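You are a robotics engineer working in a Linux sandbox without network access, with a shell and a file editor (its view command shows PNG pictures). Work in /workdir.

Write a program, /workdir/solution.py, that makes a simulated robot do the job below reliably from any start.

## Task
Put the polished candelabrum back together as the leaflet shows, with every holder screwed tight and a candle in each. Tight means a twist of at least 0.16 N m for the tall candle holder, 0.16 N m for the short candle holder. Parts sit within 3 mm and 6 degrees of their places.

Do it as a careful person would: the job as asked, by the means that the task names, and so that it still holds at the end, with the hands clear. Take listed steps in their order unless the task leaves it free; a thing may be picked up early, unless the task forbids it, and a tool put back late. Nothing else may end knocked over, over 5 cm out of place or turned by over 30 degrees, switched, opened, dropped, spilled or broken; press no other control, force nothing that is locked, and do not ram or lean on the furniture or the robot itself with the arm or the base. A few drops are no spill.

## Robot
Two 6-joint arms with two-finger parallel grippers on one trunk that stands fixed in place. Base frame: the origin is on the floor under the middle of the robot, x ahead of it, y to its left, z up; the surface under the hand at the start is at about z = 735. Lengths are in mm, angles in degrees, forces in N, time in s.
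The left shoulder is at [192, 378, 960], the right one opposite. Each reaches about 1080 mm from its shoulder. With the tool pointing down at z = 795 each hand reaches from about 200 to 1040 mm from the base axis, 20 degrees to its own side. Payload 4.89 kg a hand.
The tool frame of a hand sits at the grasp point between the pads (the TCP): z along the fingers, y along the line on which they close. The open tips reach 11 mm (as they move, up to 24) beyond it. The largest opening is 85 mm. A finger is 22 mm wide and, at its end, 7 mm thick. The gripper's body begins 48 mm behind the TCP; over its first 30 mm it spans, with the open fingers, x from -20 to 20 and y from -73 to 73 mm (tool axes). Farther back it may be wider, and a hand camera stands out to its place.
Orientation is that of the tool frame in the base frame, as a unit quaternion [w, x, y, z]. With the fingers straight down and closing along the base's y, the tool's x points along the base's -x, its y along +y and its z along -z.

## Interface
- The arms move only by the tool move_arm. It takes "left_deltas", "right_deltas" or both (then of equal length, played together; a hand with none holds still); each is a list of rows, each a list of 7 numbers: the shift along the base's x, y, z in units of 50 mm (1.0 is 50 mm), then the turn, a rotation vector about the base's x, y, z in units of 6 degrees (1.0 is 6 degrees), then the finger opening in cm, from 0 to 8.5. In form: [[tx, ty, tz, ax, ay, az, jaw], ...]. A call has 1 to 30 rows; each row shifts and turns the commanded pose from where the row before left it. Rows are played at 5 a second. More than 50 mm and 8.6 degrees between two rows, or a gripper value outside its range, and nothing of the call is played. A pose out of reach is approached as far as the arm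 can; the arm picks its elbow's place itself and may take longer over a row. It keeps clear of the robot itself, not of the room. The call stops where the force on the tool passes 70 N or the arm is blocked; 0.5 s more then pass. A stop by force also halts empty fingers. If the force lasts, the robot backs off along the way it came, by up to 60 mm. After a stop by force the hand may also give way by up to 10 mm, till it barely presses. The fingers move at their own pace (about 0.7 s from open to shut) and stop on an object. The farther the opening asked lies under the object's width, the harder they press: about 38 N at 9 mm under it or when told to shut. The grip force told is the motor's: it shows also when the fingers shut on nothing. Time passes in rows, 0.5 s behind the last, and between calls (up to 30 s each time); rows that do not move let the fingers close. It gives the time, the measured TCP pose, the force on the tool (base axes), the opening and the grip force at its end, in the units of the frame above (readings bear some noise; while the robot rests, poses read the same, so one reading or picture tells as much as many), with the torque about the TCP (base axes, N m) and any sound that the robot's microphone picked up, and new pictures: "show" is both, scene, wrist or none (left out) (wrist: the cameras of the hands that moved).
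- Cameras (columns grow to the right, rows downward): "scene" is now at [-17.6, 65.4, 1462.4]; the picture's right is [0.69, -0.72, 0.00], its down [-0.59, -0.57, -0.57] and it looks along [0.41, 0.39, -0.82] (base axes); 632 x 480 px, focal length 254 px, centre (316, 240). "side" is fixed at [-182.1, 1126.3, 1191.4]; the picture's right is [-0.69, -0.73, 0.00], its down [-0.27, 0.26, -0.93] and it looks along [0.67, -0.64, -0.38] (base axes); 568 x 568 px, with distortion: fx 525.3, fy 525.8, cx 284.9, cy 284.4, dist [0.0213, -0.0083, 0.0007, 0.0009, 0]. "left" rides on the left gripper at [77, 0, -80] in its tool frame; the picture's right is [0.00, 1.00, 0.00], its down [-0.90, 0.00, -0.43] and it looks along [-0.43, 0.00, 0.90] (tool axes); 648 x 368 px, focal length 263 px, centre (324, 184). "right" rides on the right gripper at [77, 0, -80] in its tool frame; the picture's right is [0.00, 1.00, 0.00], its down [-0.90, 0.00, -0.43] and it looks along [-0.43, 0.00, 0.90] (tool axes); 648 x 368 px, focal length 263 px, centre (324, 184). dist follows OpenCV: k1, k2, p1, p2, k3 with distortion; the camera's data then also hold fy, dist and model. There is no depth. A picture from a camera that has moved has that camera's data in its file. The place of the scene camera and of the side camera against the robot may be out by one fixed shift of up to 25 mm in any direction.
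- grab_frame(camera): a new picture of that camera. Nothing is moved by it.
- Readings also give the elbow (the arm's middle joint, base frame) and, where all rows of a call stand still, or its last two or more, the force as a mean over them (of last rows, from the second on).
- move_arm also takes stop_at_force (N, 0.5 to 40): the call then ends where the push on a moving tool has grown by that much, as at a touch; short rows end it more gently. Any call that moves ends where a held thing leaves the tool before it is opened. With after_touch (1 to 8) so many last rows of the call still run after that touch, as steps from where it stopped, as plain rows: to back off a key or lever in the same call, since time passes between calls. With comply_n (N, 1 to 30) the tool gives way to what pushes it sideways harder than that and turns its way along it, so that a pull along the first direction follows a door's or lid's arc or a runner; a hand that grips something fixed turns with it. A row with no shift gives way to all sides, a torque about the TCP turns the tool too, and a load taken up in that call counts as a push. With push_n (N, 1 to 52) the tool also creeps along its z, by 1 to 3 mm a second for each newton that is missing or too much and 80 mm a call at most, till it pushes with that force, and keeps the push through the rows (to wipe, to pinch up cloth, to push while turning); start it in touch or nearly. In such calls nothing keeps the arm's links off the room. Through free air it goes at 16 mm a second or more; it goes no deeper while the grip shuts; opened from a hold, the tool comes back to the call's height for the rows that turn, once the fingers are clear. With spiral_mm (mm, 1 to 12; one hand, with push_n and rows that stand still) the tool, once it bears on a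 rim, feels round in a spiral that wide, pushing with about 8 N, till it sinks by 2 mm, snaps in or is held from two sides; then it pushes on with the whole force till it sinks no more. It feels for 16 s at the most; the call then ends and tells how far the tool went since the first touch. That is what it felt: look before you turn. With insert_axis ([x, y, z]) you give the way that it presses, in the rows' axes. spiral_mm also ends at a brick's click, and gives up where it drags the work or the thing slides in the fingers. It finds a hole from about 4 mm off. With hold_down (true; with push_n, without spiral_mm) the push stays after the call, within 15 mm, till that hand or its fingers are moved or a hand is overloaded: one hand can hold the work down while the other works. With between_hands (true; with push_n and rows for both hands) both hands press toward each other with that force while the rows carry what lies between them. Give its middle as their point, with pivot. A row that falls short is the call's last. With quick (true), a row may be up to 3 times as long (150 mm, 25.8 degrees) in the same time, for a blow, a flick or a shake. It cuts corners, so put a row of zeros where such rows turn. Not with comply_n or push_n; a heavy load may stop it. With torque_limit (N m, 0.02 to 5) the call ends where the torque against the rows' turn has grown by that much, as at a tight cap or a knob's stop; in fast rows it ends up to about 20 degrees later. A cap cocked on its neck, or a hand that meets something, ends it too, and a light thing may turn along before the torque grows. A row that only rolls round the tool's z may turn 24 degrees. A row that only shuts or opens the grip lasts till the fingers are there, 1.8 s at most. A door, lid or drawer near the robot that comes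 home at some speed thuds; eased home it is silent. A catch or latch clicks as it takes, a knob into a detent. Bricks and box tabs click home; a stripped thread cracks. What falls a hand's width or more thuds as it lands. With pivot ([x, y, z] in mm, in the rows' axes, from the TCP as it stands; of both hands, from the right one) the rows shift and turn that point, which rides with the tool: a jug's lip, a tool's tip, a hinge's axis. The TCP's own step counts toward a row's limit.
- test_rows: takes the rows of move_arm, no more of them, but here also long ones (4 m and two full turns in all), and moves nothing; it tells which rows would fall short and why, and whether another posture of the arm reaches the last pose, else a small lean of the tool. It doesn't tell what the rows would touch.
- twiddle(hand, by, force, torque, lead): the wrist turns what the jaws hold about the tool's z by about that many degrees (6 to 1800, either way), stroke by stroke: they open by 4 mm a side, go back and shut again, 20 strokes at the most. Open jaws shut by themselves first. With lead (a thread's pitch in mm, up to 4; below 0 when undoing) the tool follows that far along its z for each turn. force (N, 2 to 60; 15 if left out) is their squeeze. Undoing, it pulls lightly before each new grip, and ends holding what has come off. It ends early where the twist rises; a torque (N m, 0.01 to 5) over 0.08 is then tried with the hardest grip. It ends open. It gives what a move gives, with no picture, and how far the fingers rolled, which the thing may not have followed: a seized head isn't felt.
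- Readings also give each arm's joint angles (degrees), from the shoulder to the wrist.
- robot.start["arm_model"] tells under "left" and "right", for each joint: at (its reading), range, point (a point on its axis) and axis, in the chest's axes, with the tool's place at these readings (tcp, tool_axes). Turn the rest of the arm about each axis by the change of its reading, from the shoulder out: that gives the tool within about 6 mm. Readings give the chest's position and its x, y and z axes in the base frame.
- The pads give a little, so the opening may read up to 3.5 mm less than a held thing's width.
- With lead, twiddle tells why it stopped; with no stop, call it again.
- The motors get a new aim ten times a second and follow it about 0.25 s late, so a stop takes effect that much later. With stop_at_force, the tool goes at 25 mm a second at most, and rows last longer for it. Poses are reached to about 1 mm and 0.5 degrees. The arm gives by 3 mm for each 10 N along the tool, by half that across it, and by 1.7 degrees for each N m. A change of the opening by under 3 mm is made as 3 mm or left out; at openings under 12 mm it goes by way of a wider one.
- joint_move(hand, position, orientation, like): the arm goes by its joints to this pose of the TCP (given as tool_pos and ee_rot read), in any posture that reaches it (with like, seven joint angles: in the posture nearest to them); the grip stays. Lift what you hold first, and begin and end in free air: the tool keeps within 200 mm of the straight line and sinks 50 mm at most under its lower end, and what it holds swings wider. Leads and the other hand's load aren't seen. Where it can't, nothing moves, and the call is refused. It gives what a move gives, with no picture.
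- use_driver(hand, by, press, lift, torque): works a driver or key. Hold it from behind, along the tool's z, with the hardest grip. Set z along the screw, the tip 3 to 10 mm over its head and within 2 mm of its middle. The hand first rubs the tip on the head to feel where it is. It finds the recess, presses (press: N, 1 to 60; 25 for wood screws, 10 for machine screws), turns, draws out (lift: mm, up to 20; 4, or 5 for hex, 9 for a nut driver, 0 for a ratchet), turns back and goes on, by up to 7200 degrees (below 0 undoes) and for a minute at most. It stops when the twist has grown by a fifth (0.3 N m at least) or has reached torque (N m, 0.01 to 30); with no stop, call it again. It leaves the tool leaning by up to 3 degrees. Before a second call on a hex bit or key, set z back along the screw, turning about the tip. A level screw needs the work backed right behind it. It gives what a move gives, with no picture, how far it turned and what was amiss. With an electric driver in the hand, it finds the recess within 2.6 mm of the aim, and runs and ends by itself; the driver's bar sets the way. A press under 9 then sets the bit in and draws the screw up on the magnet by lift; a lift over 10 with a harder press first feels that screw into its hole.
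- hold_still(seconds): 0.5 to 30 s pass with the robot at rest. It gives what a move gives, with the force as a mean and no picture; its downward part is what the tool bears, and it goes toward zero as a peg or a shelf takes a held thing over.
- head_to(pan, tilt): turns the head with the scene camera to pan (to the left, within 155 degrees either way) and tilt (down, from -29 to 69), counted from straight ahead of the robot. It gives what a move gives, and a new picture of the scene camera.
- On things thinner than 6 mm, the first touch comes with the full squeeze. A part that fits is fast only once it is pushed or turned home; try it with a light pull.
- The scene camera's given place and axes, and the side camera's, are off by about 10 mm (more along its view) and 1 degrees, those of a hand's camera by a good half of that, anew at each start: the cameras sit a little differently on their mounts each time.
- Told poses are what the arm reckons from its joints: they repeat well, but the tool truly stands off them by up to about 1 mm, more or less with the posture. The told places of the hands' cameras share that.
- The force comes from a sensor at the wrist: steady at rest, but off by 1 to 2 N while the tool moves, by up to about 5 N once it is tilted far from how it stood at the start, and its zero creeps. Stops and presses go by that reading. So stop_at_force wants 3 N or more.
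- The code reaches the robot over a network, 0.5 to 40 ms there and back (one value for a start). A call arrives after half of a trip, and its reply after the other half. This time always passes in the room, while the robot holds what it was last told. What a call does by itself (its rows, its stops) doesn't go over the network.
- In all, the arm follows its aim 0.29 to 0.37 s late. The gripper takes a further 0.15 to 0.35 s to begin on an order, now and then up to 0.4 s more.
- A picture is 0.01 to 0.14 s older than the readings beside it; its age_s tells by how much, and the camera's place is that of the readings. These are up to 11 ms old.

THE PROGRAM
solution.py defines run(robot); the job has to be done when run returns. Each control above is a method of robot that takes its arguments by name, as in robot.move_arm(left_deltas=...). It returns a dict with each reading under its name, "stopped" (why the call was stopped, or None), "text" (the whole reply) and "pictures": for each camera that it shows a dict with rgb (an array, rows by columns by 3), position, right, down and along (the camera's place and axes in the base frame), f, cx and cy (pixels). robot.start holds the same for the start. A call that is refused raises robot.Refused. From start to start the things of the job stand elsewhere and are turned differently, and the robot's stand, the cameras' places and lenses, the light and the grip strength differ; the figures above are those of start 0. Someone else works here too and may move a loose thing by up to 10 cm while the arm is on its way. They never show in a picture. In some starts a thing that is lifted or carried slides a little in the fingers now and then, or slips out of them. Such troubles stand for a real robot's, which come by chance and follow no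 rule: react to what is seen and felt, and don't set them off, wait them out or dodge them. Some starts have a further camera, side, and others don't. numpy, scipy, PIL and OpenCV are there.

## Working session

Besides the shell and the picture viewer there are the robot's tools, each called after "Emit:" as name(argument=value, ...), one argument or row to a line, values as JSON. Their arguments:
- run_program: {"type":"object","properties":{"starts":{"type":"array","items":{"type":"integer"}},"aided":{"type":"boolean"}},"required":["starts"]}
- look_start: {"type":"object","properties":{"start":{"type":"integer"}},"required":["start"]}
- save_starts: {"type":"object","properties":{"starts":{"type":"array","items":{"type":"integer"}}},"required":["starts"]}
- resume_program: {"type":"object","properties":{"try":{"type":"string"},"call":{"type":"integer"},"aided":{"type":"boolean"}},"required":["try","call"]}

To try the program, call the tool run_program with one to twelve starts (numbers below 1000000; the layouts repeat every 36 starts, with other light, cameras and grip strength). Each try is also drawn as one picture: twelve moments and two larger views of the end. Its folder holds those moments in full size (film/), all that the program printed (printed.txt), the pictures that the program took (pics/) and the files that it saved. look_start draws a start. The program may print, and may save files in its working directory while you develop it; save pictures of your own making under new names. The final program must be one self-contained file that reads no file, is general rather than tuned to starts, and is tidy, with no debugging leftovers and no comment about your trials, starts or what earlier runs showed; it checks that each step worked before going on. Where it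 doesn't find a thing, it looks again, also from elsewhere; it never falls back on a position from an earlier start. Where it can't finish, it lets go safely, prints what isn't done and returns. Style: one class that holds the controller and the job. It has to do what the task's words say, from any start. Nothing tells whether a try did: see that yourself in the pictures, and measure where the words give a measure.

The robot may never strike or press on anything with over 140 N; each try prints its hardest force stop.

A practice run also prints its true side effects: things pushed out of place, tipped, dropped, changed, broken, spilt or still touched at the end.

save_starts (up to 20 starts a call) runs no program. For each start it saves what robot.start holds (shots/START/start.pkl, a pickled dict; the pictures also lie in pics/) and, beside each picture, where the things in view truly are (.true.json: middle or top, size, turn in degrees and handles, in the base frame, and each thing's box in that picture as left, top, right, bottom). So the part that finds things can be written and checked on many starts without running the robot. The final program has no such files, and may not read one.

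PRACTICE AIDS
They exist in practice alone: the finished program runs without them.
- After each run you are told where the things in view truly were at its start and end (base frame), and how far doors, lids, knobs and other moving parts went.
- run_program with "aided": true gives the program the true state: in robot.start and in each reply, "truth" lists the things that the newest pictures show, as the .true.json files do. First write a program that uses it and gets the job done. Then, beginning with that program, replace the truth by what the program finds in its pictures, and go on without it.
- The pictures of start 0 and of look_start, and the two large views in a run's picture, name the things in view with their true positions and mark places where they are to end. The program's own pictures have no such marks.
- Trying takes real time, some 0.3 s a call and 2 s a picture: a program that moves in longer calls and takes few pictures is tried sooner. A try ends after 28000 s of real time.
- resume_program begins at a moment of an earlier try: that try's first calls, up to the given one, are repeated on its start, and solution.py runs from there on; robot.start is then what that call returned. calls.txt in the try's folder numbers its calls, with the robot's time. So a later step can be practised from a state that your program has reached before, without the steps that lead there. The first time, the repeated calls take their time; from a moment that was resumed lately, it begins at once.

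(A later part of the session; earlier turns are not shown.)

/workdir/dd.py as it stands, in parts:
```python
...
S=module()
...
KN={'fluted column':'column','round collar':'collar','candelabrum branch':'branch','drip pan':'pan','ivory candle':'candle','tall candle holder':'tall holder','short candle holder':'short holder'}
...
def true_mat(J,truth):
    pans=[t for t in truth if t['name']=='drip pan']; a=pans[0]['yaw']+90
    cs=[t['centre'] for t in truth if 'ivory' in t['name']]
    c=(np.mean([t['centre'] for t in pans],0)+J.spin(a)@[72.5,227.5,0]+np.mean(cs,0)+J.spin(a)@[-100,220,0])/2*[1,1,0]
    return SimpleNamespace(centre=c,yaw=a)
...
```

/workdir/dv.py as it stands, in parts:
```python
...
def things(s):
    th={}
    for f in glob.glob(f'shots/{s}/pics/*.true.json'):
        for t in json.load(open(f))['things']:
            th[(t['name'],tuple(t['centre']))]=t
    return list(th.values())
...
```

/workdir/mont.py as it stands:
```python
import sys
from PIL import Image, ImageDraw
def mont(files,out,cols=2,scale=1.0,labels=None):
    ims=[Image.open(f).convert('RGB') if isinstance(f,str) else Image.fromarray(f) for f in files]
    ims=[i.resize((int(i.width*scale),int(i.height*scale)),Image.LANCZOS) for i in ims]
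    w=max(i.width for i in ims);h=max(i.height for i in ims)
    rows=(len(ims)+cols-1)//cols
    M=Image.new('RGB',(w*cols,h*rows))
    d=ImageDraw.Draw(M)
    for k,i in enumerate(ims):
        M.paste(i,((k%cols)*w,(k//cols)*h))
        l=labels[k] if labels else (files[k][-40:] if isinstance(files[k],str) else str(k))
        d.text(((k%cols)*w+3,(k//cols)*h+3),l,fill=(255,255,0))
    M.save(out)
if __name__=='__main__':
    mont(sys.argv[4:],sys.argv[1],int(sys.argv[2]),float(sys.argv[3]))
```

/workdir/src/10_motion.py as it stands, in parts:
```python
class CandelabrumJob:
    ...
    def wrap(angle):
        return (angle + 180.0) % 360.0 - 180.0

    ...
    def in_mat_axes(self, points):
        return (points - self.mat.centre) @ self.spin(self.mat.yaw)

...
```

```bash
cd /workdir && cat dd.py pp.py dv.py && ls runs/023_start5 | head -30 && sed -n 1,60p runs/023_start5/log.txt | cut -c1-260
```

```text
import pickle,glob,time,numpy as np,cv2,importlib.util,sys,os
from types import SimpleNamespace
from mont import mont
np.set_printoptions(precision=2,suppress=True,linewidth=200)
def module(path='solution.py'):
    sp=importlib.util.spec_from_file_location('sol',path); m=importlib.util.module_from_spec(sp); sp.loader.exec_module(m); return m
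S=module()
class Fake:
    def __init__(s,n): s.start=pickle.load(open(f'shots/{n%36}/start.pkl','rb'))
    def grab_frame(s,camera): return s.start
def runs(): return {int(f.split('start')[1].split('/')[0]):f for f in sorted(glob.glob('runs/*/data.pkl'))}
def data(n):
    V=pickle.load(open(runs()[n],'rb')); J=S.CandelabrumJob(Fake(n)); J.mount=V['mount']
    def un(v):
        if isinstance(v,SimpleNamespace) and hasattr(v,'rgb'):
            if v.rgb.ndim<3: v.rgb=cv2.imdecode(v.rgb,1)
            v.maps={}
            if v.camera in J.mount: J.aim(v,J.mount[v.camera])
        elif isinstance(v,(list,tuple)): [un(a) for a in v]
    un(list(V.values()))
    pans=[t for t in V['truth'] if t['name']=='drip pan']; a=pans[0]['yaw']+90
    cs=[t['centre'] for t in V['truth'] if 'ivory' in t['name']]
    c=(np.mean([t['centre'] for t in pans],0)+J.spin(a)@[72.5,227.5,0]+np.mean(cs,0)+J.spin(a)@[-100,220,0])/2*[1,1,0]
    J.mat=V['truemat']=SimpleNamespace(centre=c,yaw=a)
    V['all']=V.get('calright',[])+V.get('calleft',[])+V['survey']+[v for t,v in V['close']]
    V['all']+=V.get('leaf',[])
    for h in S.HANDS: J.balance(V['cal'+h])
    J.balance([V['scene']])
    V['wide']=V['calright']+V['calleft']+V['survey']+V.get('leaf',[])
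    return J,V
KN={'fluted column':'column','round collar':'collar','candelabrum branch':'branch','drip pan':'pan','ivory candle':'candle','tall candle holder':'tall holder','short candle holder':'short holder'}
def draw(J,v,parts,crop=None,zoom=1):
    im=v.rgb.copy()
    if zoom!=1: im=cv2.resize(im,None,fx=zoom,fy=zoom,interpolation=cv2.INTER_CUBIC)
    for p in parts:
        m=J.cover(p,v)
        if zoom!=1: m=(cv2.resize(m*255,None,fx=zoom,fy=zoom)>127).astype(np.uint8)
        cv2.drawContours(im,cv2.findContours(m,cv2.RETR_EXTERNAL,cv2.CHAIN_APPROX_NONE)[0],-1,(0,255,0),1)
    if crop is not None:
        u,w=(J.project(v,crop[0])*zoom).astype(int); r=crop[1]*zoom
        im=cv2.copyMakeBorder(im,r,r,r,r,0); u=np.clip(u,0,im.shape[1]-2*r); w=np.clip(w,0,im.shape[0]-2*r); im=im[w:w+2*r,u:u+2*r]
    return np.ascontiguousarray(im[::-1,::-1] if v.camera!='scene' else im)

def surveys(): return {int(f.split('start')[1].split('/')[0]):f for f in sorted(glob.glob('runs/*/survey.pkl'))}
def true_mat(J,truth):
    pans=[t for t in truth if t['name']=='drip pan']; a=pans[0]['yaw']+90
    cs=[t['centre'] for t in truth if 'ivory' in t['name']]
    c=(np.mean([t['centre'] for t in pans],0)+J.spin(a)@[72.5,227.5,0]+np.mean(cs,0)+J.spin(a)@[-100,220,0])/2*[1,1,0]
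    return SimpleNamespace(centre=c,yaw=a)
def sdata(n):
    from dv import things
    V=pickle.load(open(surveys()[n],'rb')); J=S.CandelabrumJob(Fake(n)); J.mount=V['mount']; J.cast=V['cast']; J.mat=V['mat']
    for v in V['wide']+V['leaf']:
        if v.rgb.ndim<3: v.rgb=cv2.imdecode(v.rgb,1)
    V['truth']=things(n%36); V['truemat']=true_mat(J,V['truth'])
    return J,V
def state(n,call=None):
    from pp import rundir
    fs=sorted(glob.glob(rundir(n)+'/state*.pkl'),key=lambda f:int(f.split('state')[-1][:-4])); f=fs[0] if call is None else rundir(n)+f'/state{call}.pkl'
    J=S.CandelabrumJob(Fake(0)); vars(J).update(pickle.load(open(f,'rb'))); J.note=lambda *a:print(*a)
    for p in J.parts:
        if p.place: p.place=next(q for q in S.PLACES if (q.kind,q.arm)==(p.place.kind,p.place.arm))
    return J
S.CandelabrumJob.note=lambda s,*a:None
# pp.py run cols scale idx... : pictures by order
import sys,glob
from dv import *
def rundir(n): return sorted(glob.glob(f'runs/*_start{n}'))[-1] if '/' not in str(n) else n
def files(run): return sorted([f for f in glob.glob(f'{run}/pics/*.png') if not f.split('/')[-1].startswith('000')],key=lambda f:int(f.split('/')[-1].split('_')[0]))
if __name__=='__main__':
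    F=files(rundir(sys.argv[1])); I=[int(i) for i in sys.argv[4:]]
    mont([load(F[i])['rgb'][::-1,::-1] if 'scene' not in F[i] else load(F[i])['rgb'] for i in I],'v/a.png',int(sys.argv[2]),float(sys.argv[3]),[f'p{i}' for i in I])
import json,glob,numpy as np,cv2
from PIL import Image
from scipy.spatial.transform import Rotation as Rot
from mont import mont
def load(f):
    j=json.load(open(f[:-4]+'.json')); j['rgb']=np.array(Image.open(f).convert('RGB'))
    for k in('position','right','down','along'): j[k]=np.array(j[k])
    j['name']=f.split('/')[-1][:-4]
    return j
def pics(run,pat='*'):
    return [load(f) for f in sorted(glob.glob(f'{run}/pics/{pat}.png'))]
def things(s):
    th={}
    for f in glob.glob(f'shots/{s}/pics/*.true.json'):
        for t in json.load(open(f))['things']:
            th[(t['name'],tuple(t['centre']))]=t
    return list(th.values())
def tframe(s):
    th=things(s%36)
    pans=np.array([t['centre'] for t in th if t['name']=='drip pan'])
    return pans.mean(0)[:2],[t['yaw'] for t in th if t['name']=='drip pan'][0]+90
calls.txt
film
film.png
log.txt
pics
printed.txt
solution.py
state418.pkl
state428.pkl
state441.pkl
survey.pkl
[0 #1 p0] scene mat [683. -45.   0.] 0.0 0.48
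[6 #4 p1] scene mat [683. -45.   0.] 0.0 0.48
[21 #14 p6] mount [ 1.96 -1.75  2.69 -0.36  0.21  0.3 ] pairs 9 n 414 res 0.17
[40 #25 p11] mount [-0.78 -4.2   6.5  -0.18  0.2  -0.13] pairs 8 n 332 res 0.12
[78 #42 p18] mount [ 1.98 -1.76  3.42 -0.37  0.23  0.23] pairs 25 n 1091 res 0.18
[78 #42 p18] mount [-0.94 -4.31  6.75 -0.2   0.23 -0.17] pairs 22 n 782 res 0.13
[93 #47 p20] stock missing [] base [-24  -2 814] t0 6834 | candle [  99 -101  793] t0 811 | candle [  99 -341  793] t0 794 | candle [  99 -221  793] t0 731 | candle [  99 -160  793] t0 645 | candle [  99 -281  793] t0 471 | pan [-117 -271  758] t0 2119 | pan [
[93 #47 p20] ===== column None
[113 #51 p22] base [-2.5  2.1  0. ] 0.2 0.8
[126 #56 p24] inspect column [-137.   64.  772.] t 0 y 0 d [1.  1.2 0. ] g 612 874 m 0.75 err [0.3 1.  0. ] t0
[133 #59 p25]   still column 0.77 0.71
[133 #59 p25] exact column [-136.   64.  772.] t 0 y 0 d [0.4 0.1 0. ] g 0 0 m 0.0 err [0.7 1.1 0. ] t0
[138 #62 p25] pick column left [285.  30.] bite 12.0 open 58.0 cost 24 w 41.5 35.9 [0.3 0.5 0.5]
[146 #66 p26] hover left [-75.  30.] foot [20.4 -0.  46.7] snap [-0.4  0.1  0. ] 0.57 err [-0.   1.8 -0.1] t1
[152 #67 p26]   touch True left 0.1 [ 0.8 -0.3] [3.2, 1.3, 1.1]
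[156 #70 p27] placed column [ 0.5 -1.2  0. ] 0.0 0.42
[156 #70 p27] placed column [-26.   0. 802.] t 0 y 0 d [0. 0. 0.] g 0 0 m 0.0 err [-0.3  2.1  0. ] t0
[156 #70 p27] ===== collar None
[168 #75 p29] base [ 0.  -0.4  0. ] 0.2 0.79
[181 #80 p31] inspect collar [ 219. -168.  745.] t 0 y 0 d [-0.3 -0.3  0. ] g 134 297 m 0.25 err [-0.4  0.3  0. ] t0
[186 #83 p32]   still collar 0.62 0.47
[186 #83 p32] exact collar [ 218. -168.  745.] t 0 y 0 d [-0.4  0.1  0. ] g 0 0 m 0.0 err [-0.8  0.4  0. ] t0
[190 #86 p32] pick collar right [315.   0.] bite 8.5 open 52.3 cost 12 w 33.1 28.7 [ 0.1 -0.2  0.4]
[202 #91 p33] hover right [-30.   0.] foot [ 0.2  0.  25.2] snap [ 1.3 -0.1  0. ] 0.57 err [-0.8 -0.3  0.8] t0
[206 #92 p33]   touch True left 0.0 [0.7 0. ] [-0.5, -0.2, 0.9]
[209 #95 p34] placed collar [-0.3  0.4  0. ] 0.0 0.25
[209 #95 p34] placed collar [-26.  -0. 841.] t 0 y 0 d [0. 0. 0.] g 0 0 m 0.0 err [-1.3  0.7  0. ] t0
[209 #95 p34] ===== branch None
[219 #99 p36] base [0.2 0.  0. ] 0.0 0.73
[233 #104 p38] inspect branch [123. 260. 767.] t 0 y 13 d [-0.5 -0.3  0. ] g 2337 2337 m 0.49 err [0.3 1.  0.8] t0 yaw 0.4
[237 #107 p39]   still branch 0.68 0.55
[237 #107 p39] exact branch [123. 261. 767.] t 0 y 14 d [-0.2  0.6  0. ] g 0 0 m 0.0 err [0.1 1.6 0.8] t0 yaw 0.6
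[242 #110 p39] pick branch left [329.   0.] bite 8.5 open 52.5 cost 9 w 34.1 31.6 [ 0.4 -0.6 -0.2]
[250 #114 p40] hover left [-45.   0.] foot [ 0.7  0.  39.1] snap [-1.   0.8 -0. ] 0.18 err [0.3 1.  0.1] t0 yaw 0.1
[253 #115 p40]   touch True left 16.4 [ 1.1 -0.2] [0.3, 2.4, -3.6]
[262 #116 p40]   spiral left -0.7 [0.2 0.6] stopped in row 3 (left hand): it sank and bears again, or is held from two sides; the commanded pose is now the measured one
[265 #119 p41] placed branch [0.2 0.5 0. ] -0.2 0.32
[265 #119 p41] placed branch [-26.  -0. 859.] t 0 y 0 d [0. 0. 0.] g 0 0 m 0.0 err [-0.1  0.7  0.8] t0 yaw 0.1
[265 #119 p41] ===== tall holder None
[280 #124 p43] base [0. 0. 0.] 0.5 0.63
[289 #128 p45] inspect tall holder [-116. -102.  757.] t 82 y -12 d [ 0.  -0.5  0. ] g 816 816 m 0.85 err [-1.4 -0.7 -0.4] t81
[295 #131 p46]   still tall holder 0.88 0.83
[295 #131 p46] exact tall holder [-116. -102.  757.] t 82 y -12 d [0. 0. 0.] g 816 816 m 0.85 err [-1.4 -0.7 -0.4] t81
[300 #134 p46] pick tall holder right [348.  30.] bite 8.5 open 48.5 cost 61 w 30.5 33.1 [ 0.2 -0.   0.2]
[310 #139 p46] set down tall holder 82 [ -74. -359.  757.] [330.  30.] dz 1.8
[320 #145 p48] inspect tall holder [ -73. -359.  757.] t 82 y -31 d [ 0.9 -0.2  0. ] g 731 731 m 0.74 err [-0.3 -0.4  0.6] t83
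[326 #148 p49]   still tall holder 0.72 0.65
[326 #148 p49] exact tall holder [ -73. -359.  757.] t 82 y -31 d [0. 0. 0.] g 731 731 m 0.74 err [-0.3 -0.4  0.6] t83
[331 #151 p49] pick tall holder right [329. -45.] bite 8.5 open 48.5 cost 44 w 29.5 30.2 [ 0.1 -0.1 -0. ]
[341 #156 p49] set down tall holder 0 [ -74. -359.  769.] [330.  37.] dz 0.2
[350 #162 p51] inspect tall holder [ -74. -358.  769.] t 0 y 0 d [0.  1.2 0. ] g 946 1090 m 0.81 err [-0.2  1.   0. ] t0
[356 #165 p52]   still tall holder 0.88 0.8
[356 #165 p52] exact tall holder [ -75. -358.  769.] t 0 y 0 d [-0.6 -0.4  0. ] g 0 0 m 0.0 err [-0.8  0.6  0. ] t0
[362 #168 p52] pick tall holder right [330.   0.] bite 12.0 open 48.5 cost 0 w 29.5 35.5 [-0.3  0.4 -0.5]
[371 #172 p53] hover right [-30.   0.] foot [-0.4 -0.  52.2] snap [ 0.4 -1.9  0. ] 0.16 err [-0.6 -0.1 -0.2] t0
[372 #173 p53]   touch True left -0.3 [-0.6 -0.4] [-4.1, -0.8, 1.7]
[438 #174 p53]   twiddle None 1000.0 dz -3.2 44.4
[486 #175 p53]   twiddle the twist at the wrist rose to the torque asked for 459.0 dz -1.1 44.4
[488 #177 p53]   twist 0.01 0.28 [-0.2  0.  -0.1 -1.   0. ]
[491 #180 p54] placed tall holder [-0.6 -1.   0. ] 0.0 0.46
```

```bash
cd /workdir && python3 pp.py 5 2 1.0 114 115 116 120
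```

```text
(no output)
```

View /workdir/v/a.png

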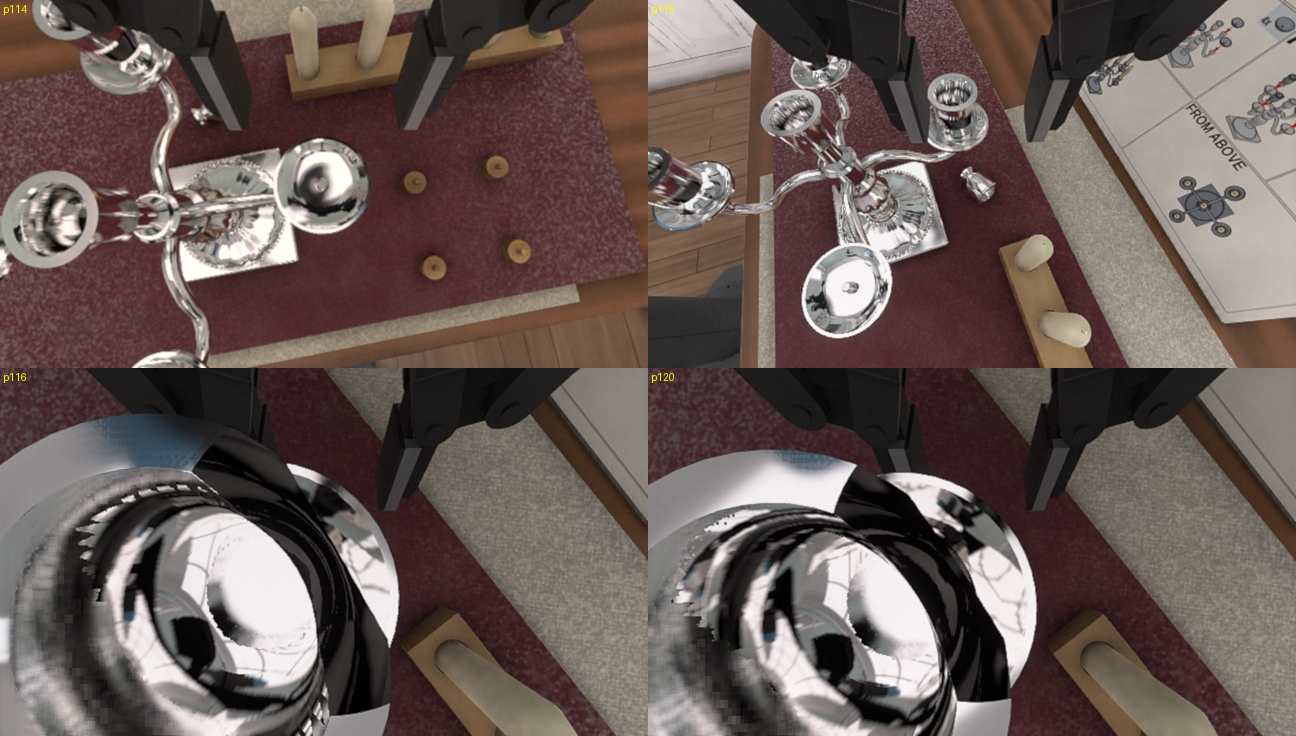

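View /workdir/runs/023_start5/film.png

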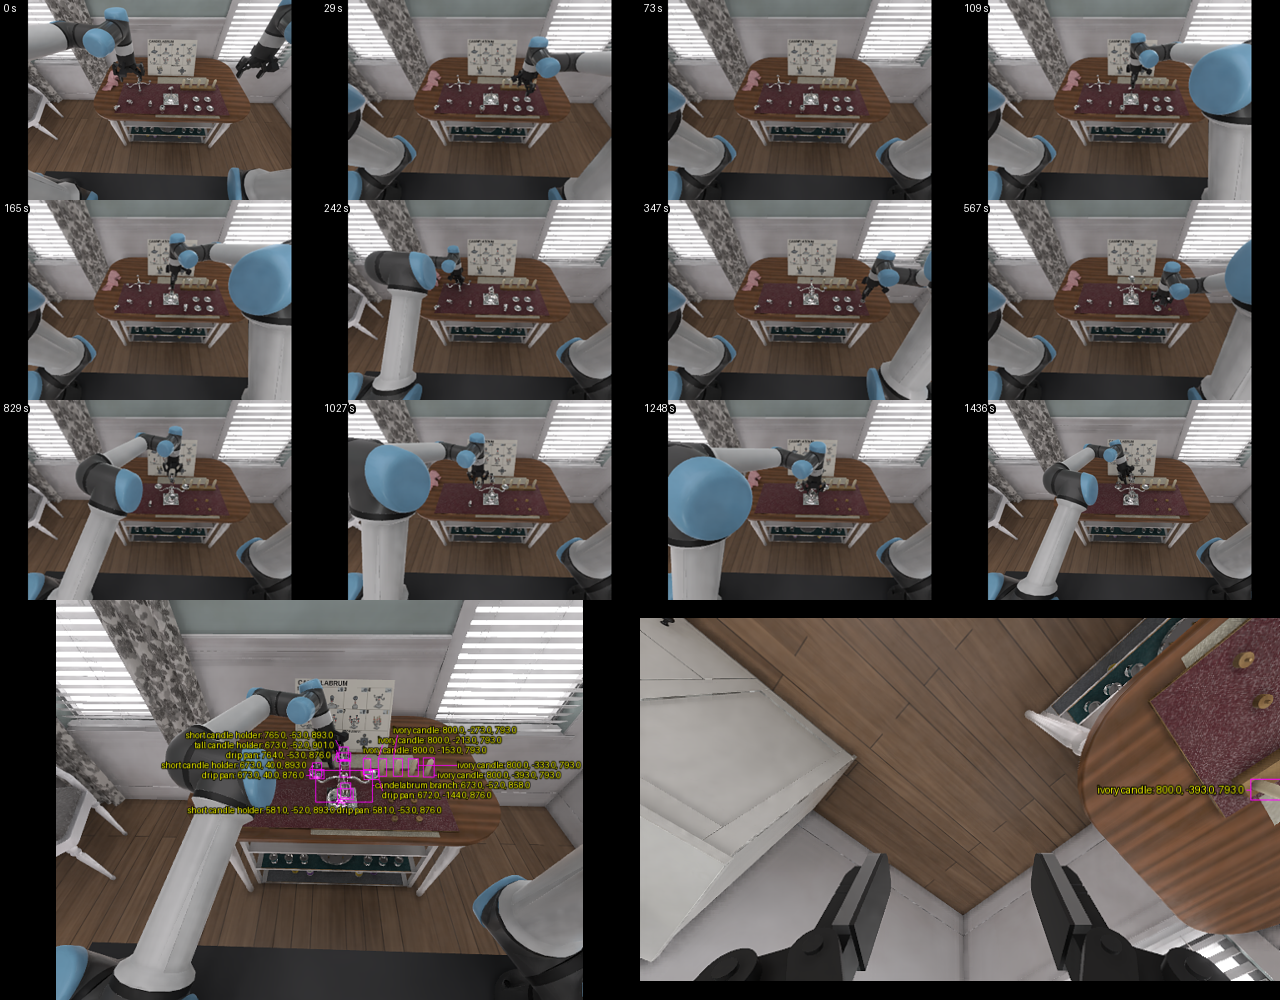

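```bash
cd /workdir && sed -n 61,150p runs/023_start5/log.txt | grep -v "still\|exact\|inspect" | cut -c1-200; grep -h "stock" runs/023_start5/log.txt; ls -la --time-style=full-iso runs/023_start5 | head -14; ls runs | tail -30
```

```text
[491 #180 p54] placed tall holder [-26.  -0. 901.] t 0 y 1 d [0. 0. 0.] g 0 0 m 0.0 err [-0.1  0.7  0. ] t0
[491 #180 p54] ===== pan 0
[499 #184 p56] stud 0 shift [-1.8 -2.1  0. ] vs branch [-1.8 -2.1  0. ] 0.58
[519 #194 p59] pick pan right [330.   0.] bite 12.0 open 67.7 cost 0 w 49.7 32.0 [ 0.4 -0.3  0.1]
[529 #198 p60] hover right [-30.   0.] foot [ 0.5 -0.  18.2] snap [-0. -1.  0.] 0.36 err [-1.3  0.5 -0.3] t1
[531 #199 p60]   touch True left -0.4 [-0.6 -0.4] [0.1, 0.5, 0.3]
[534 #202 p61] placed pan [-1.4 -0.7  0. ] 0.0 0.67
[534 #202 p61] placed pan [ 65.  -2. 876.] t 0 y 0 d [0. 0. 0.] g 0 0 m 0.0 err [0.  0.5 0. ] t0
[534 #202 p61] ===== pan 1
[548 #207 p63] stud 1 shift [ 2.1 -0.3  0. ] vs branch [ 2.1 -0.3  0. ] 0.62
[572 #218 p66] pick pan right [345.   0.] bite 12.0 open 67.7 cost 0 w 48.0 35.6 [-0.4  0.4  0.3]
[583 #223 p67] hover right [-30.   0.] foot [-0.5 -0.  18.4] snap [ 0.5 -1.2 -0. ] 0.38 err [-1.1  0.4 -0.2] t1
[585 #224 p67]   touch True left 9.8 [-0.5 -0.4] [-2.1, -1.4, -0.9]
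[588 #225 p67]   spiral left -0.4 [-1.1 -0.3] stopped in row 3 (right hand): it sank and bears again, or is held from two sides; the commanded pose is now the measured one
[591 #228 p68] placed pan [-1.5 -0.6  0. ] 0.0 0.62
[591 #228 p68] placed pan [-25.  92. 876.] t 0 y 0 d [0. 0. 0.] g 0 0 m 0.0 err [0.  0.4 0. ] t0
[591 #228 p68] ===== pan 2
[602 #232 p70] stud 2 shift [0.3 0.5 0. ] vs branch [0.3 0.5 0. ] 0.62
[621 #242 p73] pick pan right [330.   0.] bite 12.0 open 67.7 cost 0 w 49.7 30.8 [0.1 0.2 0.1]
[629 #246 p74] hover right [-30.   0.] foot [-0.  -0.  18.2] snap [ 0.1 -2.3  0. ] 0.44 err [-1.2  0.8  0. ] t1
[631 #247 p74]   touch True left -0.5 [-0.1  0.1] [-0.6, 0.9, 1.5]
[634 #250 p75] placed pan [-0.6 -1.1  0. ] 0.0 0.62
[634 #250 p75] placed pan [-119.   -1.  876.] t 0 y 0 d [0. 0. 0.] g 0 0 m 0.0 err [-0.8  0.3  0. ] t0
[634 #250 p75] ===== pan 3
[643 #254 p77] stud 3 shift [-2.2  0.4  0. ] vs branch [-2.2  0.4  0. ] 0.46
[662 #264 p80] pick pan right [330.   0.] bite 12.0 open 67.7 cost 0 w 49.7 32.0 [-0.2  0.4 -0.3]
[670 #268 p81] hover right [-30.   0.] foot [-0.3 -0.  17.8] snap [-0.  -1.5  0. ] 0.38 err [-0.9  0.1  0.2] t1
[672 #269 p81]   touch True left -0.4 [ 0.3 -0.1] [-0.8, 0.0, 1.0]
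[675 #272 p82] placed pan [ 0.1 -0.3  0. ] 0.0 0.69
[675 #272 p82] placed pan [-27. -93. 876.] t 0 y 0 d [0. 0. 0.] g 0 0 m 0.0 err [-0.4  0.1  0. ] t0
[675 #272 p82] ===== short holder 0
[685 #276 p84] stud 0 shift [-1. -0.  0.] vs branch [-2.8 -2.1  0. ] 0.72
[712 #287 p87] pick short holder left [432.  30.] bite 8.5 open 48.5 cost 37 w 29.5 30.3 [0.2 0.2 0.3]
[723 #292 p87] set down short holder 0 [-89. 271. 762.] [330. -57.] dz 0.0
[745 #304 p90] pick short holder left [300.   0.] bite 8.5 open 48.5 cost 8 w 29.5 34.8 [-0.6  0.2  0.5]
[754 #308 p91] hover left [-60.   0.] foot [-0.5  0.  42.7] snap [-0.5  0.5 -0. ] 0.27 err [-0.2  1.6 -0.5] t1
[756 #309 p91]   touch True left 3.5 [1.3 1. ] [4.2, 2.1, -1.8]
[763 #310 p91]   spiral left 1.2 [3.3 0.5] stopped in row 3 (left hand): it sank and bears again, or is held from two sides; the commanded pose is now the measured one
[829 #311 p91]   twiddle None 1020.0 dz -2.7 44.4
[878 #312 p91]   twiddle the twist at the wrist rose to the torque asked for 433.0 dz -0.7 44.4
[880 #314 p91]   twist 0.0 0.28 [ 0.2  0.  -0.1 -1.1  0.2]
[883 #317 p92] placed short holder [3.6 0.4 0. ] 0.0 0.43
[883 #317 p92] placed short holder [ 64.  -2. 892.] t 0 y 0 d [0. 0. 0.] g 0 0 m 0.0 err [-2.   0.5 -1.5] t0
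[883 #317 p92] ===== short holder 1
[890 #321 p94] stud 1 shift [1.4 0.6 0. ] vs branch [3.5 0.3 0. ] 0.64
[912 #331 p97] pick short holder left [319.  30.] bite 8.5 open 48.5 cost 34 w 29.5 29.6 [-0.4  0.1  0.3]
[922 #336 p97] set down short holder 0 [-74. 346. 762.] [330. -57.] dz 1.0
[944 #348 p100] pick short holder left [315.   0.] bite 8.5 open 48.5 cost 8 w 30.5 29.8 [ 0.5  0.4 -0.1]
[952 #352 p101] hover left [-45.   0.] foot [ 0.  -0.  42.1] snap [ 0.7 -0.   0. ] 0.35 err [0.6 1.1 0.2] t0
[954 #353 p101]   touch True left 4.4 [ 0.1 -0.1] [0.0, 1.1, 0.9]
[959 #354 p101]   spiral left 1.5 [-1.5 -0.2] stopped in row 3 (left hand): it sank and bears again, or is held from two sides; the commanded pose is now the measured one
[1027 #355 p101]   twiddle None 1030.0 dz -2.1 45.1
[1077 #356 p101]   twiddle the twist at the wrist rose to the torque asked for 465.0 dz -0.5 45.1
[1079 #358 p101]   twist 0.01 0.23 [ 0.1 -0.1 -0.1 -1.2 -0.1]
[1082 #361 p102] placed short holder [-2.  -0.5  0. ] 0.0 0.52
[1082 #361 p102] placed short holder [-24.  93. 892.] t 0 y 0 d [0. 0. 0.] g 0 0 m 0.0 err [ 1.4  1.  -1.5] t0
[1082 #361 p102] ===== short holder 2
[1095 #366 p104] stud 2 shift [-0.3  1.8  0. ] vs branch [0.  2.3 0. ] 0.66
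[1121 #377 p107] pick short holder left [359.  30.] bite 8.5 open 48.5 cost 34 w 30.0 29.4 [-0.2  0.4 -0.1]
[1131 #382 p107] set down short holder 0 [-74. 346. 762.] [300. -57.] dz 1.2
[93 #47 p20] stock missing [] base [-24  -2 814] t0 6834 | candle [  99 -101  793] t0 811 | candle [  99 -341  793] t0 794 | candle [  99 -221  793] t0 731 | candle [  99 -160  793] t0 645 | candle [  99 -281  793] t0 471 | pan [-117 -271  758] t0 2119 | pan [-117 -186  758] t0 2086 | pan [ -32 -186  758] t0 1884 | pan [ -32 -271  758] t0 1881 | branch [124 260 767] t0 1572 | column [-138   63  772] t0 942 | tall h [-116 -101  757] t82 699 | short  [-64 307 758] t87 566 | short  [-119  385  758] t87 559 | short  [ 81   0 758] t87 479 | short  [-77 151 758] t87 457 | collar [ 219 -167  745] t0 403
total 8460
drwxr-xr-x  4 agent agent    4096 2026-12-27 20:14:54.686577194 +0000 .
drwxr-xr-x 38 agent agent    4096 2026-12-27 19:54:52.178526474 +0000 ..
-rw-r--r--  1 agent agent    9431 1970-01-01 00:00:00.000000000 +0000 calls.txt
drwxr-xr-x  2 agent agent    4096 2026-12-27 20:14:54.562577189 +0000 film
-rw-r--r--  1 agent agent 1477152 1970-01-01 00:00:00.000000000 +0000 film.png
-rw-r--r--  1 agent agent   14712 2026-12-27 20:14:16.436148680 +0000 log.txt
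drwxr-xr-x  2 agent agent   12288 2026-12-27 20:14:15.816009727 +0000 pics
-rw-r--r--  1 agent agent      58 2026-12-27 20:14:16.436148680 +0000 printed.txt
-rw-r--r--  1 agent agent   88696 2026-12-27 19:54:52.185958104 +0000 solution.py
-rw-r--r--  1 agent agent   18158 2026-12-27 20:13:11.457475444 +0000 state418.pkl
-rw-r--r--  1 agent agent   18162 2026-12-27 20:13:42.040313178 +0000 state428.pkl
-rw-r--r--  1 agent agent   18153 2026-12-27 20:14:16.436148680 +0000 state441.pkl
-rw-r--r--  1 agent agent 6974421 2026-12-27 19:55:58.402529268 +0000 survey.pkl
010_start5
011_start5
012_start100
012_start102
013_start5
014_start5
015_start5
016_start1
016_start12
016_start14
016_start17
016_start20
016_start22
016_start23
016_start31
016_start33
016_start7
017_start5
018_start5
019_start0
019_start12
020_start15
020_start19
020_start22
020_start30
020_start33
020_start7
021_start5
022_start5
023_start5
```

```bash
cd /workdir && cat > t21.py <<'E'
from dd import *
from dv import things
for n in range(36):
    J=S.CandelabrumJob.__new__(S.CandelabrumJob); T=things(n)
    try: J.mat=true_mat(J,T)
    except Exception as e: print(n,'err'); continue
    o=[]
    for t in T:
        k=KN.get(t['name'])
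        if k in('pan','candle'): continue
        p=J.in_mat_axes(np.array(t['centre'],float)); o.append(f"{(k or t['name'])[:5]}({p[0]:.0f},{p[1]:.0f},t{t.get('tilt')})")
    print(n,f"mat({J.mat.centre[0]:.0f},{J.mat.centre[1]:.0f},{J.wrap(J.mat.yaw):.0f})",' '.join(sorted(o)))
E
python3 t21.py
```

```text
0 mat(450,447,0) branc(45,275,t0) colla(-138,-78,t0) colum(-140,66,t0) short(-115,190,t0) short(-115,340,t0) short(-146,392,t89) tall (219,-207,t82)
1 mat(776,-2,-45) branc(45,275,t0) colla(69,55,t0) colum(-10,-110,t0) short(-115,191,t0) short(-115,266,t0) short(-145,387,t73) tall (-152,94,t83)
2 mat(776,-72,-45) branc(128,210,t0) colla(121,1,t0) colum(-133,-10,t0) short(-150,291,t90) short(-43,179,t87) short(-99,239,t87) tall (46,-264,t81)
3 mat(670,-37,-45) branc(40,299,t0) colla(151,-210,t0) colum(-157,95,t0) short(-115,266,t0) short(-183,338,t0) short(-4,136,t87) tall (209,-23,t81)
4 mat(811,-37,-45) branc(78,302,t0) colla(-119,4,t0) colum(-33,100,t0) short(-117,146,t87) short(-149,304,t87) short(-74,250,t87) tall (-169,93,t93)
5 mat(700,-53,0) branc(124,260,t0) colla(220,-167,t0) colum(-136,64,t0) short(-117,385,t87) short(-63,307,t87) short(-76,152,t87) tall (-114,-100,t81)
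6 mat(740,33,-45) branc(45,275,t0) colla(-178,62,t0) colum(-59,-103,t0) short(-115,340,t0) short(-150,268,t69) short(-155,181,t91) tall (18,-123,t81)
7 mat(550,347,0) branc(90,233,t0) colla(221,-121,t0) colum(182,-50,t0) short(-109,274,t87) short(-115,190,t0) short(-150,378,t69) tall (180,15,t94)
8 mat(500,397,0) branc(48,246,t0) colla(89,-20,t0) colum(-141,13,t0) short(-138,127,t87) short(-143,261,t87) short(-155,377,t90) tall (194,-104,t82)
9 mat(740,-37,-45) branc(114,290,t0) colla(-42,-100,t0) colum(-129,-55,t0) short(-115,265,t0) short(-131,359,t87) short(-133,187,t87) tall (-177,-164,t72)
10 mat(740,-37,-45) branc(105,220,t0) colla(-169,64,t29) colum(40,-138,t0) short(-121,141,t87) short(-152,348,t90) short(-65,272,t87) tall (111,-44,t82)
11 mat(740,33,-45) branc(124,289,t0) colla(-181,24,t0) colum(154,49,t0) short(-115,265,t0) short(-115,340,t0) short(-131,147,t87) tall (8,-111,t81)
12 mat(811,-37,-45) branc(24,254,t0) colla(-141,12,t0) colum(-180,-65,t0) short(-108,402,t46) short(-116,340,t0) short(-141,219,t87) tall (217,83,t81)
13 mat(670,104,-45) branc(83,257,t0) colla(46,-113,t0) colum(189,-79,t0) short(-143,210,t87) short(-152,360,t87) short(-153,280,t91) tall (-170,97,t93)
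14 mat(450,447,0) branc(113,268,t0) colla(-174,-15,t22) colum(37,-127,t0) short(-114,371,t87) short(-132,245,t87) short(-63,242,t87) tall (210,-117,t81)
15 mat(670,-37,-45) branc(59,275,t0) colla(229,-227,t0) colum(152,-72,t0) short(-115,266,t0) short(-142,364,t87) short(-144,193,t89) tall (-191,47,t71)
16 mat(670,-37,-45) branc(45,275,t0) colla(-147,2,t0) colum(111,57,t0) short(-115,340,t0) short(-139,165,t87) short(-147,286,t87) tall (236,-36,t82)
17 mat(400,447,0) branc(85,276,t0) colla(147,-48,t0) colum(96,87,t0) short(-115,265,t0) short(-129,211,t87) short(-80,364,t87) tall (202,-61,t82)
18 mat(550,347,0) branc(102,316,t0) colla(201,-216,t0) colum(-143,41,t0) short(-115,265,t0) short(-61,347,t87) short(-91,170,t87) tall (-110,-91,t81)
19 mat(670,33,-45) branc(90,249,t0) colla(-177,-50,t0) colum(-179,62,t0) short(-115,190,t0) short(-153,417,t0) short(-154,248,t63) tall (228,2,t82)
20 mat(705,-2,-45) branc(104,287,t0) colla(46,-273,t0) colum(-147,-24,t0) short(-131,328,t87) short(-136,241,t87) short(-152,161,t87) tall (-4,-111,t81)
21 mat(670,104,-45) branc(111,266,t0) colla(-148,-53,t0) colum(-158,44,t0) short(-41,334,t87) short(-61,181,t87) short(-62,247,t87) tall (222,-166,t82)
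22 mat(550,347,0) branc(51,262,t0) colla(-131,14,t0) colum(199,38,t81) short(-115,265,t0) short(-124,388,t87) short(-138,151,t87) tall (-23,-128,t82)
23 mat(705,-2,-45) branc(90,290,t0) colla(-178,-132,t0) colum(-9,93,t0) short(-115,190,t0) short(-115,265,t0) short(-137,327,t87) tall (173,-69,t93)
24 mat(670,-37,-45) branc(78,272,t0) colla(158,-141,t0) colum(-176,72,t0) short(-100,259,t87) short(-103,316,t87) short(-115,190,t0) tall (-39,-113,t82)
25 mat(740,-37,-45) branc(74,247,t0) colla(99,30,t0) colum(-150,12,t0) short(-116,190,t0) short(-116,265,t0) short(-116,340,t0) tall (30,-312,t82)
26 mat(450,447,0) branc(101,221,t0) colla(205,-91,t0) colum(-129,-121,t0) short(-115,190,t0) short(-145,368,t87) short(-153,129,t87) tall (-12,-97,t81)
27 mat(450,397,0) branc(87,305,t0) colla(199,-201,t0) colum(-55,-118,t0) short(-115,340,t0) short(-143,127,t87) short(-178,254,t0) tall (210,25,t81)
28 mat(705,-2,-45) branc(80,270,t0) colla(-175,9,t15) colum(-135,112,t0) short(-125,248,t87) short(-137,305,t87) short(-154,197,t91) tall (22,-109,t81)
29 mat(740,-37,-45) branc(128,245,t0) colla(169,-33,t30) colum(-30,-105,t0) short(-116,336,t87) short(-24,232,t87) short(-32,292,t87) tall (174,-112,t93)
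30 mat(705,69,-45) branc(42,251,t0) colla(-178,120,t4) colum(-151,22,t0) short(-115,340,t0) short(-144,263,t87) short(-147,205,t87) tall (248,1,t82)
31 mat(400,497,0) branc(130,265,t0) colla(39,-280,t0) colum(40,-133,t0) short(-115,265,t0) short(-142,197,t87) short(-73,319,t87) tall (147,-296,t83)
32 mat(550,347,0) branc(83,264,t0) colla(98,61,t0) colum(-65,-99,t0) short(-126,362,t87) short(-143,161,t87) short(-75,254,t87) tall (170,-134,t93)
33 mat(705,-143,-45) branc(83,318,t0) colla(74,107,t0) colum(-147,-38,t0) short(-115,190,t0) short(-115,265,t0) short(-116,340,t0) tall (42,-209,t82)
34 mat(550,347,0) branc(45,275,t0) colla(-168,-119,t37) colum(198,83,t0) short(-115,265,t0) short(-141,374,t87) short(-144,119,t88) tall (170,-53,t93)
35 mat(700,-53,0) branc(71,284,t0) colla(31,-296,t0) colum(-158,94,t0) short(-115,190,t0) short(-122,379,t87) short(-152,259,t65) tall (-84,-91,t82)
```

```bash
cd /workdir && for d in runs/016* runs/019* runs/020* runs/021* runs/022* runs/023*; do echo "$d $(stat -c %y $d/solution.py | cut -c12-19) $(stat -c %y $d/printed.txt | cut -c12-19) $(stat -c %y $d | cut -c12-19) calls $(wc -l < $d/calls.txt) pics $(ls $d/pics/*.png | wc -l) $(tail -1 $d/calls.txt | cut -c1-40)"; done; python3 - <<'E'
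import glob,os
F=sorted(glob.glob('/workdir/runs/023_start5/pics/*.png'),key=os.path.getmtime)
t0=os.path.getmtime(F[0])
print([(os.path.basename(f)[:3],round(os.path.getmtime(f)-t0)) for f in F[::3]])
E
du -sh runs; df -h /workdir | tail -1
```

```text
runs/016_start1 19:08:41 19:09:12 19:09:50 calls 76 pics 39 76 153.6 s grab_frame
runs/016_start12 19:08:22 19:08:53 19:09:39 calls 81 pics 39 81 178.1 s grab_frame
runs/016_start14 19:08:21 19:08:41 19:09:21 calls 74 pics 40 74 114.2 s grab_frame
runs/016_start17 19:08:22 19:08:40 19:09:22 calls 75 pics 40 75 123.2 s grab_frame
runs/016_start20 19:08:04 19:08:20 19:09:13 calls 78 pics 40 78 147.5 s grab_frame
runs/016_start22 19:08:39 19:08:58 19:09:36 calls 73 pics 40 73 117.5 s grab_frame
runs/016_start23 19:08:04 19:08:21 19:09:19 calls 81 pics 40 81 164.4 s grab_frame
runs/016_start31 19:08:03 19:08:21 19:09:09 calls 77 pics 40 77 138.8 s grab_frame
runs/016_start33 19:08:04 19:08:32 19:09:19 calls 80 pics 39 80 163.4 s grab_frame
runs/016_start7 19:08:21 19:08:38 19:09:18 calls 73 pics 40 73 112.9 s grab_frame
runs/019_start0 19:32:02 19:32:31 19:32:41 calls 42 pics 24 42 77.9 s grab_frame
runs/019_start12 19:32:03 19:32:32 19:32:44 calls 44 pics 24 44 85.6 s grab_frame
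runs/020_start15 19:33:16 19:33:53 19:34:06 calls 43 pics 24 43 81.4 s grab_frame
runs/020_start19 19:33:33 19:34:08 19:34:20 calls 43 pics 24 43 83.9 s grab_frame
runs/020_start22 19:33:15 19:33:53 19:34:04 calls 42 pics 24 42 76.3 s grab_frame
runs/020_start30 19:33:16 19:33:54 19:34:08 calls 43 pics 24 43 83.0 s grab_frame
runs/020_start33 19:33:15 19:33:51 19:34:05 calls 43 pics 24 43 81.3 s grab_frame
runs/020_start7 19:33:31 19:34:05 19:34:14 calls 42 pics 24 42 73.6 s grab_frame
runs/021_start5 19:44:29 19:45:57 19:46:06 calls 70 pics 32 70 157.4 s grab_frame
runs/022_start5 19:46:48 19:53:12 19:53:31 calls 291 pics 115 291 614.1 s grab_frame
runs/023_start5 19:54:52 20:14:16 20:14:54 calls 441 pics 129 441 1436.1 s grab_frame
[('001', 0), ('493', 0), ('292', 0), ('101', 0), ('447', 0), ('320', 0), ('069', 0), ('266', 0), ('373', 0), ('000', 0), ('472', 0), ('072', 0), ('294', 0), ('173', 0), ('038', 0), ('440', 0), ('215', 0), ('050', 0), ('271', 0), ('322', 0), ('249', 0), ('036', 0), ('192', 0), ('053', 0), ('414', 0), ('065', 0), ('261', 0), ('273', 0), ('160', 0), ('227', 0), ('317', 0), ('340', 0), ('076', 0), ('223', 0), ('242', 0), ('121', 0), ('398', 0), ('132', 0), ('219', 0), ('178', 0), ('244', 0), ('296', 0), ('313', 0)]
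785M	runs
/dev/vda        252G  2.6G   79G   4% /
```

```bash
cd /workdir && sed -n 170,178p runs/023_start5/calls.txt; sed -n 306,312p runs/023_start5/calls.txt; cat dev/e10.py; cat > solution.py <<'E'
import numpy as np
def run(robot):
    np.set_printoptions(precision=2,suppress=True,linewidth=200)
    h='left'; J=2.05
    def show(t,r): print(t,round(r['time_s']),r[h+'_tool_pos'],r[h+'_contact_force'],r[h+'_moment'],r[h+'_grip_width'],r[h+'_joint angles'][-1],(r.get('stopped') or '')[:90]); return r
    def mv(t,rows,**k): return show(t,robot.move_arm(**{h+'_deltas':rows},**k))
    show('start',robot.start)
    def pull(t):
        mv(t+' pull',[[0,0,1.5/50,0,0,0,J]]*2+[[0,0,0,0,0,0,J]]*2,stop_at_force=4.0)
    pull('before')
    mv('down',[[0,0,-2/50,0,0,0,J]]*3,stop_at_force=3.0)
    mv('roll',[[0,0,0,0,0,-2,J]]*8,push_n=3.0)
    pull('96')
    mv('down',[[0,0,-2/50,0,0,0,J]]*3,stop_at_force=3.0)
    r=show('tw',robot.twiddle(hand=h,by=300.0,force=20.0,torque=0.2,lead=1.0)); print(r['text'][:600])
    mv('shut',[[0,0,0,0,0,0,J]])
    pull('400')
    mv('down',[[0,0,-2/50,0,0,0,J]]*1,stop_at_force=3.0)
    r=show('tw',robot.twiddle(hand=h,by=1800.0,force=20.0,torque=0.2,lead=1.0)); print(r['fingers rolled'])
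E
```

```text
170 365.1 s move_arm
171 370.6 s move_arm
172 370.6 s grab_frame
173 372.3 s move_arm
174 437.9 s twiddle
175 485.6 s twiddle
176 487.0 s move_arm
177 487.9 s move_arm
178 489.1 s move_arm
306 748.3 s move_arm
307 754.3 s move_arm
308 754.3 s grab_frame
309 755.8 s move_arm
310 763.0 s move_arm
311 829.3 s twiddle
312 877.6 s twiddle
def tr(robot,h,*names):
    o=robot.grab_frame(camera=h)
    for n in names: print('   T',n,[(t['centre'],t.get('yaw'),t.get('tilt')) for t in truth(o,n)])
def probe(b,h,c,top,bottom,offs):
    for d in offs:
        p=np.array([c[0]+d[0],c[1]+d[1]])
        b.go(h,[*p,top+6]); b.go(h,[*p,top]); at=b.pos(h); f0=np.array(b.st[h+'_contact_force'])
        o=b.go(h,[*p,bottom],stop_at_force=4,step=5)
        print('  off',d,'at',(at[:2]-c).round(1),'end',(b.pos(h)-[*c,0]).round(1),'F',(b.st[h+'_contact_force']-f0).round(1),bool(o['stopped']))
        b.go(h,[*p,top+6])
def run(robot):
    b=B(robot); S=np.array([582,-53.5])
    h='right'
    b.go(h,b.pos(h)+[0,0,60]); b.go(h,[585,-238,980],down(90));b.go(h,[585,-238,980],down(0),jaw=70)
    b.go(h,[585,-238,840]); b.go(h,[585,-238,773],step=20); b.grip(h,44)
    b.go(h,[585,-238,930]); b.go(h,[*S,930]); b.pic(h)
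    probe(b,h,S,908,885,[(0,0),(1,0),(2,0),(3,0),(-1,0),(-2,0),(-3,0),(0,1),(0,2),(0,3),(0,-1),(0,-2),(0,-3)])
    b.go(h,[*S,910]); show(b.go(h,[*S,885],stop_at_force=3),h); b.grip(h,62); b.go(h,[*S,980]); tr(robot,h,'pan','branch')
    b.look(h,[*S,880],150,0,80); b.look(h,[*S,880],150,60,64)
    b.go(h,[560,-400,1000])
    h='left'
    b.go(h,[600,150,1000],down(0),jaw=50)
    o=robot.grab_frame(camera=h); print(truth(o,'short'))
```

Emit:
resume_program(
  try="023_start5",
  call=310,
  aided=true,
)

```text
start 5: the program ran to its end; ended at 867 s after 10 calls; force stops 0; side effects: none; picture: runs/024_start5/film.png
truly, at the start (base frame, mm): fluted column middle [564.0, 11.0, 772.0], turned 80.0 degrees; round collar middle [920.0, -220.0, 745.0], turned 63.0 degrees; candelabrum branch middle [824.0, 207.0, 766.0], turned 104.0 degrees; drip pan middle [585.0, -238.0, 758.0], turned -90.0 degrees; drip pan middle [585.0, -323.0, 758.0], turned -90.0 degrees; drip pan middle [670.0, -238.0, 758.0], turned -90.0 degrees; drip pan middle [670.0, -323.0, 758.0], turned -90.0 degrees; ivory candle middle [800.0, -153.0, 793.0], turned -90.0 degrees; ivory candle middle [800.0, -213.0, 793.0], turned -90.0 degrees; ivory candle middle [800.0, -273.0, 793.0], turned -90.0 degrees; ivory candle middle [800.0, -333.0, 793.0], turned -90.0 degrees; ivory candle middle [800.0, -393.0, 793.0], turned -90.0 degrees; tall candle holder middle [586.0, -153.0, 757.0], turned -123.0 degrees; short candle holder middle [624.0, 99.0, 758.0], turned 81.0 degrees; short candle holder middle [637.0, 254.0, 758.0], turned 151.0 degrees; short candle holder middle [583.0, 332.0, 758.0], turned -121.0 degrees
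truly, at the end (base frame, mm): fluted column middle [675.0, -53.0, 802.0], turned 80.0 degrees; round collar middle [676.0, -52.0, 841.0], turned 78.0 degrees; candelabrum branch middle [675.0, -53.0, 858.0], turned 89.0 degrees; drip pan middle [676.0, 40.0, 876.0], turned -105.0 degrees; drip pan middle [767.0, -54.0, 876.0], turned -90.0 degrees; drip pan middle [584.0, -52.0, 876.0], turned -90.0 degrees; drip pan middle [674.0, -145.0, 876.0], turned -91.0 degrees; ivory candle middle [800.0, -153.0, 793.0], turned -90.0 degrees; ivory candle middle [800.0, -213.0, 793.0], turned -90.0 degrees; ivory candle middle [800.0, -273.0, 793.0], turned -90.0 degrees; ivory candle middle [800.0, -333.0, 793.0], turned -90.0 degrees; ivory candle middle [800.0, -393.0, 793.0], turned -90.0 degrees; tall candle holder middle [676.0, -53.0, 901.0], turned 138.0 degrees; short candle holder middle [624.0, 99.0, 758.0], turned 81.0 degrees; short candle holder middle [767.0, -54.0, 893.0], turned 48.0 degrees; short candle holder middle [583.0, 332.0, 758.0], turned -121.0 degrees
start 763 [768.3, -52.7, 920.2] [-1.0, 0.9, 1.9] [-0.11, 0.04, 0.01] 29.5 -35.4 stopped in row 3 (left hand): it sank and bears again, or is held from two sides; the comm
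before pull 764 [768.5, -52.7, 922.5] [0.1, 0.9, -0.1] [-0.13, 0.01, 0.0] 29.5 -35.3 
down 766 [768.4, -52.7, 920.2] [-0.5, 1.2, 1.3] [-0.16, 0.02, 0.02] 29.5 -35.3 stopped in row 3 (left hand): the force on the tool changed by as much as was asked; the c
roll 768 [769.0, -52.7, 919.6] [0.7, 0.1, 2.4] [-0.16, 0.01, 0.03] 29.5 -131.2 
96 pull 770 [769.0, -52.7, 919.7] [-0.1, 1.4, -0.6] [-0.19, 0.07, -0.01] 29.5 -131.1 stopped in row 4 (left hand): the force on the tool changed by as much as was asked; the c
down 771 [769.0, -52.7, 919.7] [-0.3, 1.2, 0.1] [-0.19, 0.01, -0.01] 29.5 -131.1 stopped in row 3 (left hand): the force on the tool changed by as much as was asked; the c
tw 799 [767.8, -53.5, 919.5] [0.2, 1.0, 0.5] [-0.13, 0.01, 0.01] 44.4 -71.1 
time_s: 798.8
left_tool_pos: [767.8, -53.5, 919.5]
left_ee_rot: [0.005, 0.744, 0.668, 0.015]
left_contact_force: [0.2, 1.0, 0.5]
left_mean force: [0.08, 1.09, 0.45]
left_moment: [-0.13, 0.01, 0.01]
left_grip_width: 44.4
left_grasp_force: 0.1
left_joint angles: [25.1, 54.8, 0.0, 41.9, 97.9, 91.4, -71.1]
left_elbow: [371.2, 266.1, 1204.9]
right_tool_pos: [341.8, -703.4, 1129.6]
right_ee_rot: [0.001, 0.383, 0.924, 0.003]
right_contact_force: [-0.3, -0.2, -0.9]
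right_mean force: [-0.31, -0.15, -0.93]
right_moment: [0.02, -0.03, 0.01]
right_grip_width: 63.6
right_grasp_force: 0.1
right_joint angles
shut 800 [767.9, -53.5, 919.6] [0.2, 1.4, 1.0] [-0.22, -0.03, 0.01] 29.5 -71.1 
400 pull 801 [767.9, -53.5, 919.6] [-0.1, 1.3, 0.1] [-0.17, 0.05, 0.01] 29.5 -71.1 stopped in row 4 (left hand): the force on the tool changed by as much as was asked; the c
down 802 [767.9, -53.5, 919.6] [0.0, 1.2, 0.8] [-0.19, 0.0, 0.0] 29.5 -71.1 stopped in row 1 (left hand): the force on the tool changed by as much as was asked; the c
tw 867 [768.0, -52.9, 916.2] [0.2, 1.0, 0.1] [-0.13, 0.04, 0.02] 44.4 -151.7 
980.0
```

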